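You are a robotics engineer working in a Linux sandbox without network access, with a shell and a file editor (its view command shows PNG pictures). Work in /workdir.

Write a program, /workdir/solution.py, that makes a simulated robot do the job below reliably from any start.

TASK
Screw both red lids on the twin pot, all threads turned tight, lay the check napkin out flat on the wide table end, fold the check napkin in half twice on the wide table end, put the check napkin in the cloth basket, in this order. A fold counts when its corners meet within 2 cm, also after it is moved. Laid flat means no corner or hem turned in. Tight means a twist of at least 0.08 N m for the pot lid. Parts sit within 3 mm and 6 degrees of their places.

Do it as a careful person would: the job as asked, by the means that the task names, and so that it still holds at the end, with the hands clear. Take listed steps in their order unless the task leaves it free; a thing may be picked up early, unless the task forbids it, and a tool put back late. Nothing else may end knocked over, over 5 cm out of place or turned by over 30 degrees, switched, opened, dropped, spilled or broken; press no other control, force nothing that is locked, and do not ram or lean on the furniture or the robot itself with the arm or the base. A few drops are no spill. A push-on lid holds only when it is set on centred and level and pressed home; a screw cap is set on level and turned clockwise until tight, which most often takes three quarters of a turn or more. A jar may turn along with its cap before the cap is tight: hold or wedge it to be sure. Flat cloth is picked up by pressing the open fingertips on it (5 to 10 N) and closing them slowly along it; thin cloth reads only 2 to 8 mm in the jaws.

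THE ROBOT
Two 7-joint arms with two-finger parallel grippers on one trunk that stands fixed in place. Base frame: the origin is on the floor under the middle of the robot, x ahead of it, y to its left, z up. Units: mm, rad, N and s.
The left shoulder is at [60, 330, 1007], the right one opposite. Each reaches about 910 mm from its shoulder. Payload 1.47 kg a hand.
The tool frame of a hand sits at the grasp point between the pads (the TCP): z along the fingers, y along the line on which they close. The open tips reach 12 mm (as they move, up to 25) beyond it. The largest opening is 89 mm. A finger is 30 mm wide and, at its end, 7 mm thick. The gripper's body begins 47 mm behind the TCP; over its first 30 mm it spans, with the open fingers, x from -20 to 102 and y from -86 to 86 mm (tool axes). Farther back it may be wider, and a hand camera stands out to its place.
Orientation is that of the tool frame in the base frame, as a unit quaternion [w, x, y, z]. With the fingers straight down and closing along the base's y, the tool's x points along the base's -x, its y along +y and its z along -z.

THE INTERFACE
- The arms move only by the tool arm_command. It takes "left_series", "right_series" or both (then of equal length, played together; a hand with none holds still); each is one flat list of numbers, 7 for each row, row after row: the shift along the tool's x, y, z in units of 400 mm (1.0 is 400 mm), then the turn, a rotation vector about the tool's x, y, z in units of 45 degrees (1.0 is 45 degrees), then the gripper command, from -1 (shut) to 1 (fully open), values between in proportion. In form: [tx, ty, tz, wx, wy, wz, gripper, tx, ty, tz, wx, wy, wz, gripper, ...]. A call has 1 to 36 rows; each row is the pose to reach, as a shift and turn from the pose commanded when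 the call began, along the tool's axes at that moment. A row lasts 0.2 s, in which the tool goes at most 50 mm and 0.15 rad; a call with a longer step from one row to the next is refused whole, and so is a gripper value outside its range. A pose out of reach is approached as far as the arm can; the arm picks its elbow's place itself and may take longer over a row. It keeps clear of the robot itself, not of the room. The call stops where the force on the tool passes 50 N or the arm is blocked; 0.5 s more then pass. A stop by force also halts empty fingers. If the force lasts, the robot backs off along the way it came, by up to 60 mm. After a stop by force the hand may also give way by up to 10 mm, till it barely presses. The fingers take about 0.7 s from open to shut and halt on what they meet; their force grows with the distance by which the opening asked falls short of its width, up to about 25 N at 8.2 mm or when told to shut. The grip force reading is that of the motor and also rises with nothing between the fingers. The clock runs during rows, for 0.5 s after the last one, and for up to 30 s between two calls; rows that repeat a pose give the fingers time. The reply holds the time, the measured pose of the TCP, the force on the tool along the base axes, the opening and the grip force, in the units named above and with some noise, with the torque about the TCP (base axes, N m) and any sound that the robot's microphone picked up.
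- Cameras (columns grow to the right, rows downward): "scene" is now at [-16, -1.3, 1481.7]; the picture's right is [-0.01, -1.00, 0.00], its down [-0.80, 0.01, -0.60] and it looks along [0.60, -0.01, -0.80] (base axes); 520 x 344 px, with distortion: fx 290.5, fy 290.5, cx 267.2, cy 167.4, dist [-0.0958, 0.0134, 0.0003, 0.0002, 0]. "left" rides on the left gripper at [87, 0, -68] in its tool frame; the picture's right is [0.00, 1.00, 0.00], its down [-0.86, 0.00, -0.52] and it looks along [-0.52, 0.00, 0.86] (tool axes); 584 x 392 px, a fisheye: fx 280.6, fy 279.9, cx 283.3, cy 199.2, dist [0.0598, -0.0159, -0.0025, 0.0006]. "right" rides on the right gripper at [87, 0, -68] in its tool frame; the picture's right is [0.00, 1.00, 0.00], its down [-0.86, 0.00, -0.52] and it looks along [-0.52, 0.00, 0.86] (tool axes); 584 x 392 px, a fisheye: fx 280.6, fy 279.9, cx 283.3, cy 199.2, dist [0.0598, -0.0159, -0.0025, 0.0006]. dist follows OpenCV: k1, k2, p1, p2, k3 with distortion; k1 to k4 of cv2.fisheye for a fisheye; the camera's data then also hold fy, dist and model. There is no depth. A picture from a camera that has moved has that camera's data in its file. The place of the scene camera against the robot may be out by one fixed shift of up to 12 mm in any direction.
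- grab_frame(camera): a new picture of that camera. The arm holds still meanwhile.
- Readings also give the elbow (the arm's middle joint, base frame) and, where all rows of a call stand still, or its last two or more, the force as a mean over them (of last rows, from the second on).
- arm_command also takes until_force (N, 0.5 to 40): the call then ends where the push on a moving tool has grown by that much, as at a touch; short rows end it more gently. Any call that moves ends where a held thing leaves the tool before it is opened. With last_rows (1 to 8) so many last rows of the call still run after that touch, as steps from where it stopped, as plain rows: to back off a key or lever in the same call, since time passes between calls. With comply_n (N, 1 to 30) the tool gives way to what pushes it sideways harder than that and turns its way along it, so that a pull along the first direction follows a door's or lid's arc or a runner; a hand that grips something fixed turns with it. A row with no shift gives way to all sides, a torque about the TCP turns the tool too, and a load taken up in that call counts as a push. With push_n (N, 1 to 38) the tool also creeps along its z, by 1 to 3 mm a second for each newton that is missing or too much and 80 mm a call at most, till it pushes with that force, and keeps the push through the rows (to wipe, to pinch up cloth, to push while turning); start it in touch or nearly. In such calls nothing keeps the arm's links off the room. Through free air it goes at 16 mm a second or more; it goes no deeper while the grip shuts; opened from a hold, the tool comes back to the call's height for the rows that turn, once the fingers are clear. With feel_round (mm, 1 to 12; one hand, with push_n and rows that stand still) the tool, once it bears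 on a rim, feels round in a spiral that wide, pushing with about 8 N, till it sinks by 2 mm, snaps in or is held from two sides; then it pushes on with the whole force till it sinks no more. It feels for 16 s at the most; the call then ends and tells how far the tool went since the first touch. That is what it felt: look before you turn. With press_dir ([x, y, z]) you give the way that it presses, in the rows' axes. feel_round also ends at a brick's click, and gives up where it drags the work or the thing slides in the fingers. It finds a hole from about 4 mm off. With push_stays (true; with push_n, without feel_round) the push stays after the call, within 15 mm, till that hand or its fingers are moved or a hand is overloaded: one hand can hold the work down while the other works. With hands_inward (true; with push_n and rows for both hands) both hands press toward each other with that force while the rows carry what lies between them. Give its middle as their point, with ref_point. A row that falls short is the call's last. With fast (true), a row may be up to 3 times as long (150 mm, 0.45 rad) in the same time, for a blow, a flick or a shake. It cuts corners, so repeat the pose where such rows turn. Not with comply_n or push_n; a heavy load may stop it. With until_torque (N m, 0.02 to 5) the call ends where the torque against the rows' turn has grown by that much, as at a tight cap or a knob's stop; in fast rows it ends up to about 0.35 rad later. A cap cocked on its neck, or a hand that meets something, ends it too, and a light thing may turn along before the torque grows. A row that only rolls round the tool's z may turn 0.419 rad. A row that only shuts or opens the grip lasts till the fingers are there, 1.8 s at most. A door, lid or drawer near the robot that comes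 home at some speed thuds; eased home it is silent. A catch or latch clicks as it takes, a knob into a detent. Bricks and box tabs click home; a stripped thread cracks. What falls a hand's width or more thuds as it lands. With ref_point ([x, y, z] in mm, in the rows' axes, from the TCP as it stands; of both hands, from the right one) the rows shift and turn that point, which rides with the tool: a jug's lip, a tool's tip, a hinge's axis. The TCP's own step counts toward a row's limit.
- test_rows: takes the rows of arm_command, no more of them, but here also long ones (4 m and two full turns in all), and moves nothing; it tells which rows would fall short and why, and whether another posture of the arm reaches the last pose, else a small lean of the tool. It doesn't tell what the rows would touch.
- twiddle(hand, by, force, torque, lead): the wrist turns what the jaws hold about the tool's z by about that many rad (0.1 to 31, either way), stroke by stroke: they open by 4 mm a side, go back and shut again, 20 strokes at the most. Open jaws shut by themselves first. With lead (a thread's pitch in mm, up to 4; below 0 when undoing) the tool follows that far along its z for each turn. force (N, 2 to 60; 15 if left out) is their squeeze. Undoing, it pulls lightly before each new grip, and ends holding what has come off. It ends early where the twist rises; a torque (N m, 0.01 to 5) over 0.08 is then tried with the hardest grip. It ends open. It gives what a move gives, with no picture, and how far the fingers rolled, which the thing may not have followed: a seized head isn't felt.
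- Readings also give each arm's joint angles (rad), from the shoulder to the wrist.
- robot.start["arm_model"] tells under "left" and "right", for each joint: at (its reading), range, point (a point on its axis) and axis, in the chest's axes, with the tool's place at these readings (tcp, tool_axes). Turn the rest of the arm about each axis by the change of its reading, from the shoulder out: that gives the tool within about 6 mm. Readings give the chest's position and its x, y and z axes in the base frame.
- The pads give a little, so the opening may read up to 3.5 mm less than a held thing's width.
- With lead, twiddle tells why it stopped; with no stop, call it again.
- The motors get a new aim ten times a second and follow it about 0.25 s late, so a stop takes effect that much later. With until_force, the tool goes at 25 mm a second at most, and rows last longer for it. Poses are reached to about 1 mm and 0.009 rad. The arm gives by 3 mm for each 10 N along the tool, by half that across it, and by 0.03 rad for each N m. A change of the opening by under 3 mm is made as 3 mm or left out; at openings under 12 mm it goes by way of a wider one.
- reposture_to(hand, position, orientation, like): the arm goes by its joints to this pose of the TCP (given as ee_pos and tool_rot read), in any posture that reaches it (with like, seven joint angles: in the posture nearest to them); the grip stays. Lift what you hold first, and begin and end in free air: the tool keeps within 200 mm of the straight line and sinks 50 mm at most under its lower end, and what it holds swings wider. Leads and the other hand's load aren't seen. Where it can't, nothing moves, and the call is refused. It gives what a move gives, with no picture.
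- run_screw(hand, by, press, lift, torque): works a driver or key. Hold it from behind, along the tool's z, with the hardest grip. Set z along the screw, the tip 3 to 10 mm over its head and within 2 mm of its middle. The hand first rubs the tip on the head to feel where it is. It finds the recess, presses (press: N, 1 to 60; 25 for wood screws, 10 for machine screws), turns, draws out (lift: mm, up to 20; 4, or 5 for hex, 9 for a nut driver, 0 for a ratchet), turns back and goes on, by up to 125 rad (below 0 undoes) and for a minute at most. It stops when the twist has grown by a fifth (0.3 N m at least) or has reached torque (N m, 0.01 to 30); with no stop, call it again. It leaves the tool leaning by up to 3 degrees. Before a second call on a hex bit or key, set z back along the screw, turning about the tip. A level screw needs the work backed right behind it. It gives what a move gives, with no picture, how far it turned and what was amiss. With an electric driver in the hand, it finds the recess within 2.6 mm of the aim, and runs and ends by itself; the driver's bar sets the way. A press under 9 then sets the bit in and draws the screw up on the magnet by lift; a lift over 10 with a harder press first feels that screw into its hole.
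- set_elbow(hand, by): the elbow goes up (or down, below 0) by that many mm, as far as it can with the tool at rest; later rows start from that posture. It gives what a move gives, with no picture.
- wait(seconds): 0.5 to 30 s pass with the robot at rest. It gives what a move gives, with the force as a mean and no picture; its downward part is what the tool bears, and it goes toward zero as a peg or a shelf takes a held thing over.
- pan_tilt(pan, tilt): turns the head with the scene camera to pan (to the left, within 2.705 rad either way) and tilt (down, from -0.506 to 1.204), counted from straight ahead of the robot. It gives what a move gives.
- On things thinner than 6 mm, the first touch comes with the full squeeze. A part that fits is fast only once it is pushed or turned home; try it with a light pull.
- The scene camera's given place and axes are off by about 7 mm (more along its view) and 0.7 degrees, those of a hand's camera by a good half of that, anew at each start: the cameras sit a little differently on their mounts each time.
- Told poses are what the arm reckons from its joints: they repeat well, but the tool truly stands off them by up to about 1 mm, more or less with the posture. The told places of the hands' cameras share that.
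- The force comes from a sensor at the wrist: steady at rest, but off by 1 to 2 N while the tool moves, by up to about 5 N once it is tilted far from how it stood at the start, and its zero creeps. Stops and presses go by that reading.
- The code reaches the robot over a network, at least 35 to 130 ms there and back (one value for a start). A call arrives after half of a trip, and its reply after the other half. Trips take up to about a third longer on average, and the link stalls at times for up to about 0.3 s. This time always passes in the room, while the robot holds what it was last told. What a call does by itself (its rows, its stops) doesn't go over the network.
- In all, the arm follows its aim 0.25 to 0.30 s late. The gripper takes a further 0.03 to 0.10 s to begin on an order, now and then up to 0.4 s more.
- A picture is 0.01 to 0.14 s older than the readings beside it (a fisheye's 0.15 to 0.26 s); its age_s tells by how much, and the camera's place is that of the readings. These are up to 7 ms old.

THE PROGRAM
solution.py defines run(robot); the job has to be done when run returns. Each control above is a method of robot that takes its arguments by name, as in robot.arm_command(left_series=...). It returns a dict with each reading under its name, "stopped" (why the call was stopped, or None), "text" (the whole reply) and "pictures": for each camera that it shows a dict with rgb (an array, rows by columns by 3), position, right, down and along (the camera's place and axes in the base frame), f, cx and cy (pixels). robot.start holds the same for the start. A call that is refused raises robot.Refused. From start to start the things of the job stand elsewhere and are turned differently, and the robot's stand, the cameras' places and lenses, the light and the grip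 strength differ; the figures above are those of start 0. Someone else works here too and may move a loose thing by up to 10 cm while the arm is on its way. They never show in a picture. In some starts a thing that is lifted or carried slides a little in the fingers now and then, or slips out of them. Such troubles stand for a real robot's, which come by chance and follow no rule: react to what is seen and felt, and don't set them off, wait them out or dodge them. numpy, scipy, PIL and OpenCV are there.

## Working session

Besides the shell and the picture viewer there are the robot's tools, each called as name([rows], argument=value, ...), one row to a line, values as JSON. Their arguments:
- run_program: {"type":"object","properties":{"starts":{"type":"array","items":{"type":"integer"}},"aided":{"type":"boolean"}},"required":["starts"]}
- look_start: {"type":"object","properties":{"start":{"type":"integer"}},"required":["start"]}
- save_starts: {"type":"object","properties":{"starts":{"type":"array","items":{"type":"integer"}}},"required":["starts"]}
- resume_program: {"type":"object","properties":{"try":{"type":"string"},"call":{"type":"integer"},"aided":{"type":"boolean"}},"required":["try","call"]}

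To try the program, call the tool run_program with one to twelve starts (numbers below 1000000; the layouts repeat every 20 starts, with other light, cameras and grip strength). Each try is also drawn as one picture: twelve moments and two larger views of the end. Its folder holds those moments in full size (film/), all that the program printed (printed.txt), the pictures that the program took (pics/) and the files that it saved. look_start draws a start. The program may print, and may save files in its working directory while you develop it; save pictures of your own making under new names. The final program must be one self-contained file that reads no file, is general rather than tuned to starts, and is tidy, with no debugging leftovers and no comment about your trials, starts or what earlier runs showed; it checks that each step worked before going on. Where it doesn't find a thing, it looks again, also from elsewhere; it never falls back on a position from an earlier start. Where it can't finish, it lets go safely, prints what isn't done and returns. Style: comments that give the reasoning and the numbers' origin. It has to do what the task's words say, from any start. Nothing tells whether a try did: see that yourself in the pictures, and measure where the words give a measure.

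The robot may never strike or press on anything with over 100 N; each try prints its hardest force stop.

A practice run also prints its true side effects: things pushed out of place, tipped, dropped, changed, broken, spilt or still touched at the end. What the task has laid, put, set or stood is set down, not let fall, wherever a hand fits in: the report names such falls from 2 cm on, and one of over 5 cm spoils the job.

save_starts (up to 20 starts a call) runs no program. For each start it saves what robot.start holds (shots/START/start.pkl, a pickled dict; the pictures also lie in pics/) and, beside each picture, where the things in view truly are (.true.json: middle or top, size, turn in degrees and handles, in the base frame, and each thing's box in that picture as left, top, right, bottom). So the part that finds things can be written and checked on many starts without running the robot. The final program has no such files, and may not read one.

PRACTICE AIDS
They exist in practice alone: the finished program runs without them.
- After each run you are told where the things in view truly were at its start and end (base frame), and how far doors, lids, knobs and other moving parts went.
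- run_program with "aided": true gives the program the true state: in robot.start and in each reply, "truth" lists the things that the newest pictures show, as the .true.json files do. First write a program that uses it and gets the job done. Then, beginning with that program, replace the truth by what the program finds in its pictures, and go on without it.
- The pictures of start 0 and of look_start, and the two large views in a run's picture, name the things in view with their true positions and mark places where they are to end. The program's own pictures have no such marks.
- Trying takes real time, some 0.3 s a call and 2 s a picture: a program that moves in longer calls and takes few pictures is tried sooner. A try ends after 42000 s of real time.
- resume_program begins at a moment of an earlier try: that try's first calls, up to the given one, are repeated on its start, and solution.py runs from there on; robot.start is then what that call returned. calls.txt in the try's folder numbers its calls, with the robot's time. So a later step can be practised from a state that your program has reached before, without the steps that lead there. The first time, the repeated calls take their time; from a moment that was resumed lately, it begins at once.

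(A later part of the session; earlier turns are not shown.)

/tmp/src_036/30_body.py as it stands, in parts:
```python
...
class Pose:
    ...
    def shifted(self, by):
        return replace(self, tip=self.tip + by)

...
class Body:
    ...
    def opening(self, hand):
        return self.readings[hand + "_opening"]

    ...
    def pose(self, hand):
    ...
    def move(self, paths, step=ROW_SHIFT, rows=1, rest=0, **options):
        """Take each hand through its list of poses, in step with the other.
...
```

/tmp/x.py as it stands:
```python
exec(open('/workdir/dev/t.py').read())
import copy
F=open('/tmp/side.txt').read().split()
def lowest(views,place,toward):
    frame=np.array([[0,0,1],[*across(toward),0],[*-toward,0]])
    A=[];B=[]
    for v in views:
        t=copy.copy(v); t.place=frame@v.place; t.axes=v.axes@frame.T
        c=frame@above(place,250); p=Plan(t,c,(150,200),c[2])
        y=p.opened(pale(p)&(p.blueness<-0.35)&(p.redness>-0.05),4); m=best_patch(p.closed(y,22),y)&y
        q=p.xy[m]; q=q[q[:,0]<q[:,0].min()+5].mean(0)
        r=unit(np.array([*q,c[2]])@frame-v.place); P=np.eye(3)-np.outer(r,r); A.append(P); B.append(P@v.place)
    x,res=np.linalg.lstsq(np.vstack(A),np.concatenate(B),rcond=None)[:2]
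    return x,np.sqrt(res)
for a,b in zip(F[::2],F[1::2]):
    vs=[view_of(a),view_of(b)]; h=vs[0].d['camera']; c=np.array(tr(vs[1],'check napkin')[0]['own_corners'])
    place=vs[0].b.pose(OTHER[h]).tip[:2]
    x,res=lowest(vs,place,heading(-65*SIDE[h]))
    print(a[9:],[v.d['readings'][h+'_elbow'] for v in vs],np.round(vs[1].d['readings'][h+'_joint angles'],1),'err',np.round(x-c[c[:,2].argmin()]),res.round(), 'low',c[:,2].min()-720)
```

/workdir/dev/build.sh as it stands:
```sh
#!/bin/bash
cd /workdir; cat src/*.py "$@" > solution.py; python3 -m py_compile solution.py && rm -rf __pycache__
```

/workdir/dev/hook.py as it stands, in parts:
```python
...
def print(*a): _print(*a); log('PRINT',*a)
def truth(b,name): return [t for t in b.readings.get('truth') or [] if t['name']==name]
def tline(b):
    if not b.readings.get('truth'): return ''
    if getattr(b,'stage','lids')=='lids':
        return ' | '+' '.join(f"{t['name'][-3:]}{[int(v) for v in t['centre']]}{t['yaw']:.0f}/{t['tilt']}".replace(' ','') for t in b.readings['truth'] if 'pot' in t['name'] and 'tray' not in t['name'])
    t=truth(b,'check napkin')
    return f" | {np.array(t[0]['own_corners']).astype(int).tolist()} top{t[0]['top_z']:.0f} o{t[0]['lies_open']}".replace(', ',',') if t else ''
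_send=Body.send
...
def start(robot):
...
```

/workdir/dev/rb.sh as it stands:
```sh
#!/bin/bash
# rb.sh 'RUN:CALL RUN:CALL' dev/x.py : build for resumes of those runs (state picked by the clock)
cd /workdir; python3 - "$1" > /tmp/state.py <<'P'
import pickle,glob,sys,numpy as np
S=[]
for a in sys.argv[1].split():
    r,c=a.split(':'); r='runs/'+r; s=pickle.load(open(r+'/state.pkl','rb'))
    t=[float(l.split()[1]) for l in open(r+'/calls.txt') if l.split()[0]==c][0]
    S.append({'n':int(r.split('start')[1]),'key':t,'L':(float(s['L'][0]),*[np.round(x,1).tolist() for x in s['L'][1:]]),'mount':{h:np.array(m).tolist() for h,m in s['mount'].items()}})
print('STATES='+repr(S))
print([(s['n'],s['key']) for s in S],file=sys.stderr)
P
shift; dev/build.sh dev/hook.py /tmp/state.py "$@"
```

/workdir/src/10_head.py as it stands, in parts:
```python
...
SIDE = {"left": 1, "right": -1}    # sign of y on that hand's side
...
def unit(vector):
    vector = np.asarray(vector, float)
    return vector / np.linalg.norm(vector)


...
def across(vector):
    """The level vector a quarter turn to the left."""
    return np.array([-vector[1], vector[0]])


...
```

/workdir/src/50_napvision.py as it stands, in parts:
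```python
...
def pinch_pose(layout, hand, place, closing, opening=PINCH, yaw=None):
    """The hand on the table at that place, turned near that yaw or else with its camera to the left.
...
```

View /tmp/m.png

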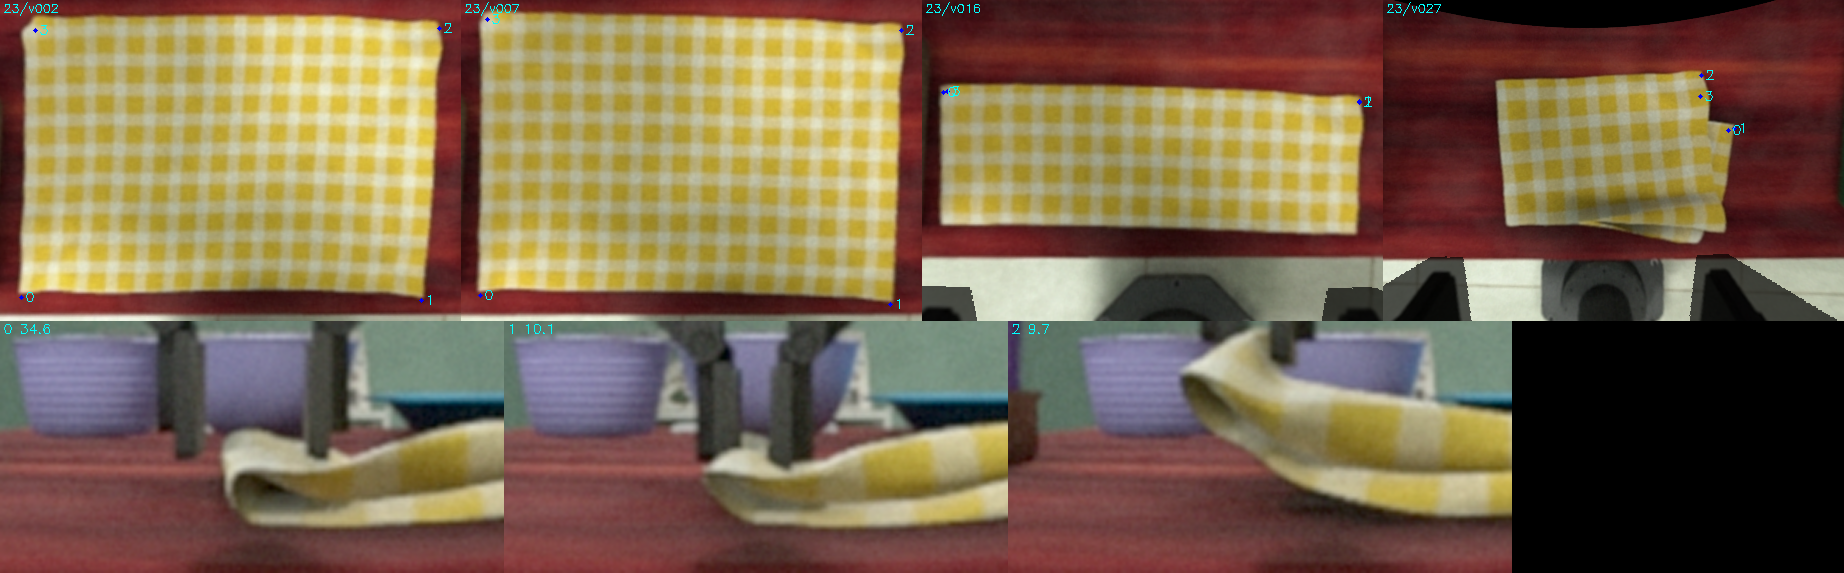

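```bash
cd /workdir; sed -n '58,63p' runs/042_start23/calls.txt | tr '\n' ';'; cat > dev/p2.py <<'E'
def run(robot):
    b,L=start(robot)
    def ops(): return [b.opening(h) for h in SIDE]
    def both(f,hands=SIDE,**k): b.move({h:f(h,b.pose(h)) for h in hands},**k)
    def cs(): return np.array(truth(b,'check napkin')[0]['own_corners'])
    try:
        for k,(op,f,n,ph,rows) in enumerate([(72,5,7,0,5),(72,5,5,0.5,5),(88,5,8,0,5),(88,5,6,0.5,5),(72,8,7,0.5,5),(72,5,9,0,1),(60,5,5,0,5),(60,5,8,0.5,5),(72,3,6,0,5)]):
            c=cs(); ends={'left':c[3],'right':c[2]}; al=unit((c[3]-c[2])[:2])
            P={h:pinch_pose(L,h,ends[h][:2]-SIDE[h]*(n+ph)*13.75*al+19*across(al),al,op,yaw=180) for h in SIDE}
            if op>80: P={h:p.shifted([0,0,-9]) for h,p in P.items()}
            b.move({h:[p.shifted([0,0,35]),p.shifted([0,0,6])] for h,p in P.items()},rows=2)
            both(lambda h,p:[p],rows=4,push_n=f,push_stays=True)
            both(lambda h,p:[replace(p,opening=0)],rows=rows,push_n=f); R=[ops()]; d=(cs()-c)[:,1]
            both(lambda h,p:[p.shifted([0,0,6])],rows=2); R.append(ops())
            for way in ('chew','roll','shift'):
                bad=[h for h in SIDE if b.opening(h)>7]
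                if not bad: break
                if way=='chew': both(lambda h,p:[replace(p,opening=17),replace(p,opening=0)],bad,rows=2)
                if way=='roll': both(lambda h,p:[replace(p,opening=17),replace(p,opening=17,lean=(0,22)),replace(p,opening=0,lean=(0,22)),replace(p,opening=0)],bad,rows=2)
                if way=='shift': both(lambda h,p:[replace(p,opening=17),replace(p.shifted([0,0,14]),opening=17),replace(p.shifted([0,0,14]),opening=0)],bad,rows=2)
                R.append((way,ops()))
            print('T',(op,f,n,ph,rows),d.round().tolist(),R)
            b.move({h:[replace(p.shifted([0,0,14*(op>80)+3]),opening=0)] for h,p in P.items()},rows=2)
            both(lambda h,p:[p,replace(p,opening=min(op+4,80))],rows=4,push_n=5)
            both(lambda h,p:[p.shifted([0,0,35])],rows=2)
    except Setback as e: print('SETBACK',e)
    print(b.readings['clock'],round(_time.time()-_T0))
E
dev/rb.sh '042_start23:60' dev/p2.py
```

```text
58 146.9 s arm_command;59 148.9 s arm_command;60 153.0 s arm_command;61 153.1 s grab_frame;62 159.5 s arm_command;63 162.4 s arm_command;[(23, 153.0)]
```

resume_program(try="042_start23", call=60, aided=true)

```text
start 23: the program ran to its end; ended at 234 s after 32 calls; force stops 0; side effects: none; picture: runs/043_start23/film.png
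truly, at the start (base frame, mm): twin pot middle [687.0, -292.0, 759.0], turned -94.0 degrees; pot lid middle [586.0, -240.0, 731.0], turned -94.0 degrees; pot lid middle [579.0, -330.0, 731.0], turned -94.0 degrees; check napkin middle [681.0, 21.0, 739.0], its own corners [[618.0, 74.0, 724.0], [660.0, -60.0, 731.0], [633.0, -90.0, 738.0], [725.0, 94.0, 721.0]], 30% lying open; wide table end top [665.0, 0.0, 720.0], turned 90.0 degrees; cloth basket top [609.0, 397.0, 724.0], turned -94.0 degrees; cloth basket middle [609.0, 397.0, 737.0], turned -94.0 degrees; dish cloth middle [581.0, -601.0, 723.0], its own corners [[644.0, -657.0, 721.0], [645.0, -650.0, 723.0], [642.0, -650.0, 724.0], [639.0, -655.0, 725.0]], 27% lying open; food container middle [760.0, -590.0, 746.0], turned 94.0 degrees
truly, at the end (base frame, mm): twin pot middle [687.0, -292.0, 759.0], turned -94.0 degrees; pot lid middle [586.0, -240.0, 731.0], turned -94.0 degrees; pot lid middle [579.0, -330.0, 731.0], turned -94.0 degrees; check napkin middle [586.0, 54.0, 725.0], its own corners [[682.0, 171.0, 721.0], [665.0, -39.0, 721.0], [653.0, -98.0, 721.0], [673.0, 195.0, 721.0]], 41% lying open; wide table end top [665.0, 0.0, 720.0], turned 90.0 degrees; cloth basket top [609.0, 397.0, 724.0], turned -94.0 degrees; pot tray middle [632.0, -288.0, 726.0], turned -94.0 degrees; cloth basket middle [609.0, 397.0, 737.0], turned -94.0 degrees; wide bowl middle [1012.0, 124.0, 761.0], turned 90.0 degrees; square plate middle [1030.0, -101.0, 738.0], turned 90.0 degrees; ribbed bowl middle [1020.0, 279.0, 761.0], turned 90.0 degrees; pastry brush middle [795.0, 540.0, 726.0], turned -94.0 degrees
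T (72, 5, 7, 0, 5) [-31.0, 35.0, 34.0, -36.0] [[10.8, 10.8], [10.8, 10.8], ('chew', [10.8, 10.8]), ('roll', [10.8, 10.8]), ('shift', [0.4, 10.4])]
T (72, 5, 5, 0.5, 5) [-35.0, 30.0, 41.0, -39.0] [[6.5, 8.3], [6.1, 6.8]]
T (88, 5, 8, 0, 5) [-58.0, 49.0, 55.0, -68.0] [[3.6, 5.0], [3.6, 4.3]]
T (88, 5, 6, 0.5, 5) [-56.0, 55.0, 64.0, -60.0] [[3.6, 6.1], [3.6, 4.7]]
SETBACK stopped in row 3 (left hand): the arm was blocked (hand on the other arm); the commanded pose is now the measured one
234.3 831
```

```bash
cd /workdir; cat runs/041_start23/log.txt runs/043_start23/log.txt | grep "push_stays" | grep -o "L\[[-0-9,]*\] y[0-9]* l[^ ]* e[^ ]* op[0-9.]* F[^ ]*" | sed 's/L\[[-0-9]*,[-0-9]*,/z/; s/\] y[0-9]* l[^ ]* e[^ ]*//; s/F\[[^,]*,[^,]*,/F/' | awk '{o=substr($2,3)+0; if(o>25) printf "%s | ", $0}'; echo; grep -A1 "op88\|op87" runs/043_start23/log.txt | grep push | cut -c1-300 | sed 's/j=[^ ]*//g'; cat runs/043_start23/calls.txt | sed -n '60,70p' | tr '\n' ';'
```

```text
z1 op42.1 F2.6] | z2 op25.9 F4.8] | z2 op32.0 F5.6] | z1 op40.7 F10.2] | z2 op25.9 F8.3] | z5 op42.5 F0.4] | z4 op27.4 F0.5] | z2 op31.7 F3.7] | z-2 op58.3 F5.5] | z0 op68.8 F0.4] | z1 op43.2 F5.3] | z2 op25.6 F1.4] | z-4 op70.9 F1.1] | z-4 op72.0 F0.6] | z-10 op86.8 F3.9] | z-9 op86.0 F4.8] | 
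#19 t=196.1 L[641,133,-10] y180 l[0,0] e6.1 op86.8 F[0.6,13.2,3.9] tz0.06  R[638,-38,-10] y179 l[0,1] e5.9 op87.5 F[-2.2,-13.0,4.7] tz0.09   {'push_n': 5, 'push_stays': True}   | [[660,239,721],[655,-130,721],[651,-139,721],[658,232,722
#20 t=200.5 L[639,115,2] y179 l[0,-1] e21.8 op3.6 F[0.1,-5.4,5.5] tz0.05  R[635,-22,3] y179 l[0,1] e21.1 op5.0 F[0.6,5.3,4.0] tz-0.05   {'push_n': 5}   | [[671,181,721],[655,-81,721],[648,-84,733],[667,164,722]] top756 o0.38
60 153.0 s arm_command;61 156.5 s arm_command;62 157.9 s arm_command;63 161.2 s arm_command;64 162.2 s arm_command;65 164.6 s arm_command;66 168.1 s arm_command;67 171.3 s arm_command;68 172.3 s arm_command;69 175.3 s arm_command;70 176.4 s arm_command;
```

```bash
cd /workdir; ls src dev runs | head -120; wc -l src/*.py
```

```text
dev:
after.py
arm.py
base.py
build.sh
c1.py
c2.py
cal.py
cal2.py
col.py
e1.py
e10.py
e2.py
e3.py
e4.py
e5.py
e6.py
e7.py
e8.py
e9.py
fl.py
hook.py
k1.py
k2.py
l1.py
lg.sh
lg2.sh
mk.sh
mont.py
n1.py
n2.py
n3.py
n4.py
n5.py
p1.py
p2.py
raw.py
rb.sh
s1.py
sc.py
snap.py
sv.py
sv2.py
t.py
v.py

runs:
002_start0
003_start0
004_start0
004_start1
005_start0
006_start0
007_start0
008_start1
009_start1
010_start1
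011_start1
012_start16
012_start2
012_start21
012_start33
012_start5
012_start9
013_start5
013_start9
014_start5
014_start9
015_start9
016_start9
017_start9
018_start9
019_start9
020_start9
021_start9
022_start9
023_start9
024_start9
025_start9
026_start9
027_start9
028_start9
029_start9
030_start9
031_start9
032_start9
033_start101
033_start116
033_start138
034_start41
034_start42
034_start45
035_start20
035_start23
035_start24
035_start33
035_start36
035_start41
035_start42
035_start45
036_start36
036_start41
036_start42
036_start45
037_start20
037_start23
037_start24
037_start31
037_start36
037_start41
037_start42
037_start45
038_start20
038_start23
038_start31
038_start33
038_start36
038_start41
038_start42
038_start45
   68 src/10_head.py
  188 src/20_camera.py
  246 src/30_body.py
   92 src/35_survey.py
  137 src/40_lidvision.py
  160 src/45_lids.py
  125 src/50_napvision.py
  295 src/60_spread.py
   76 src/70_fold.py
   47 src/80_basket.py
 1434 total
```

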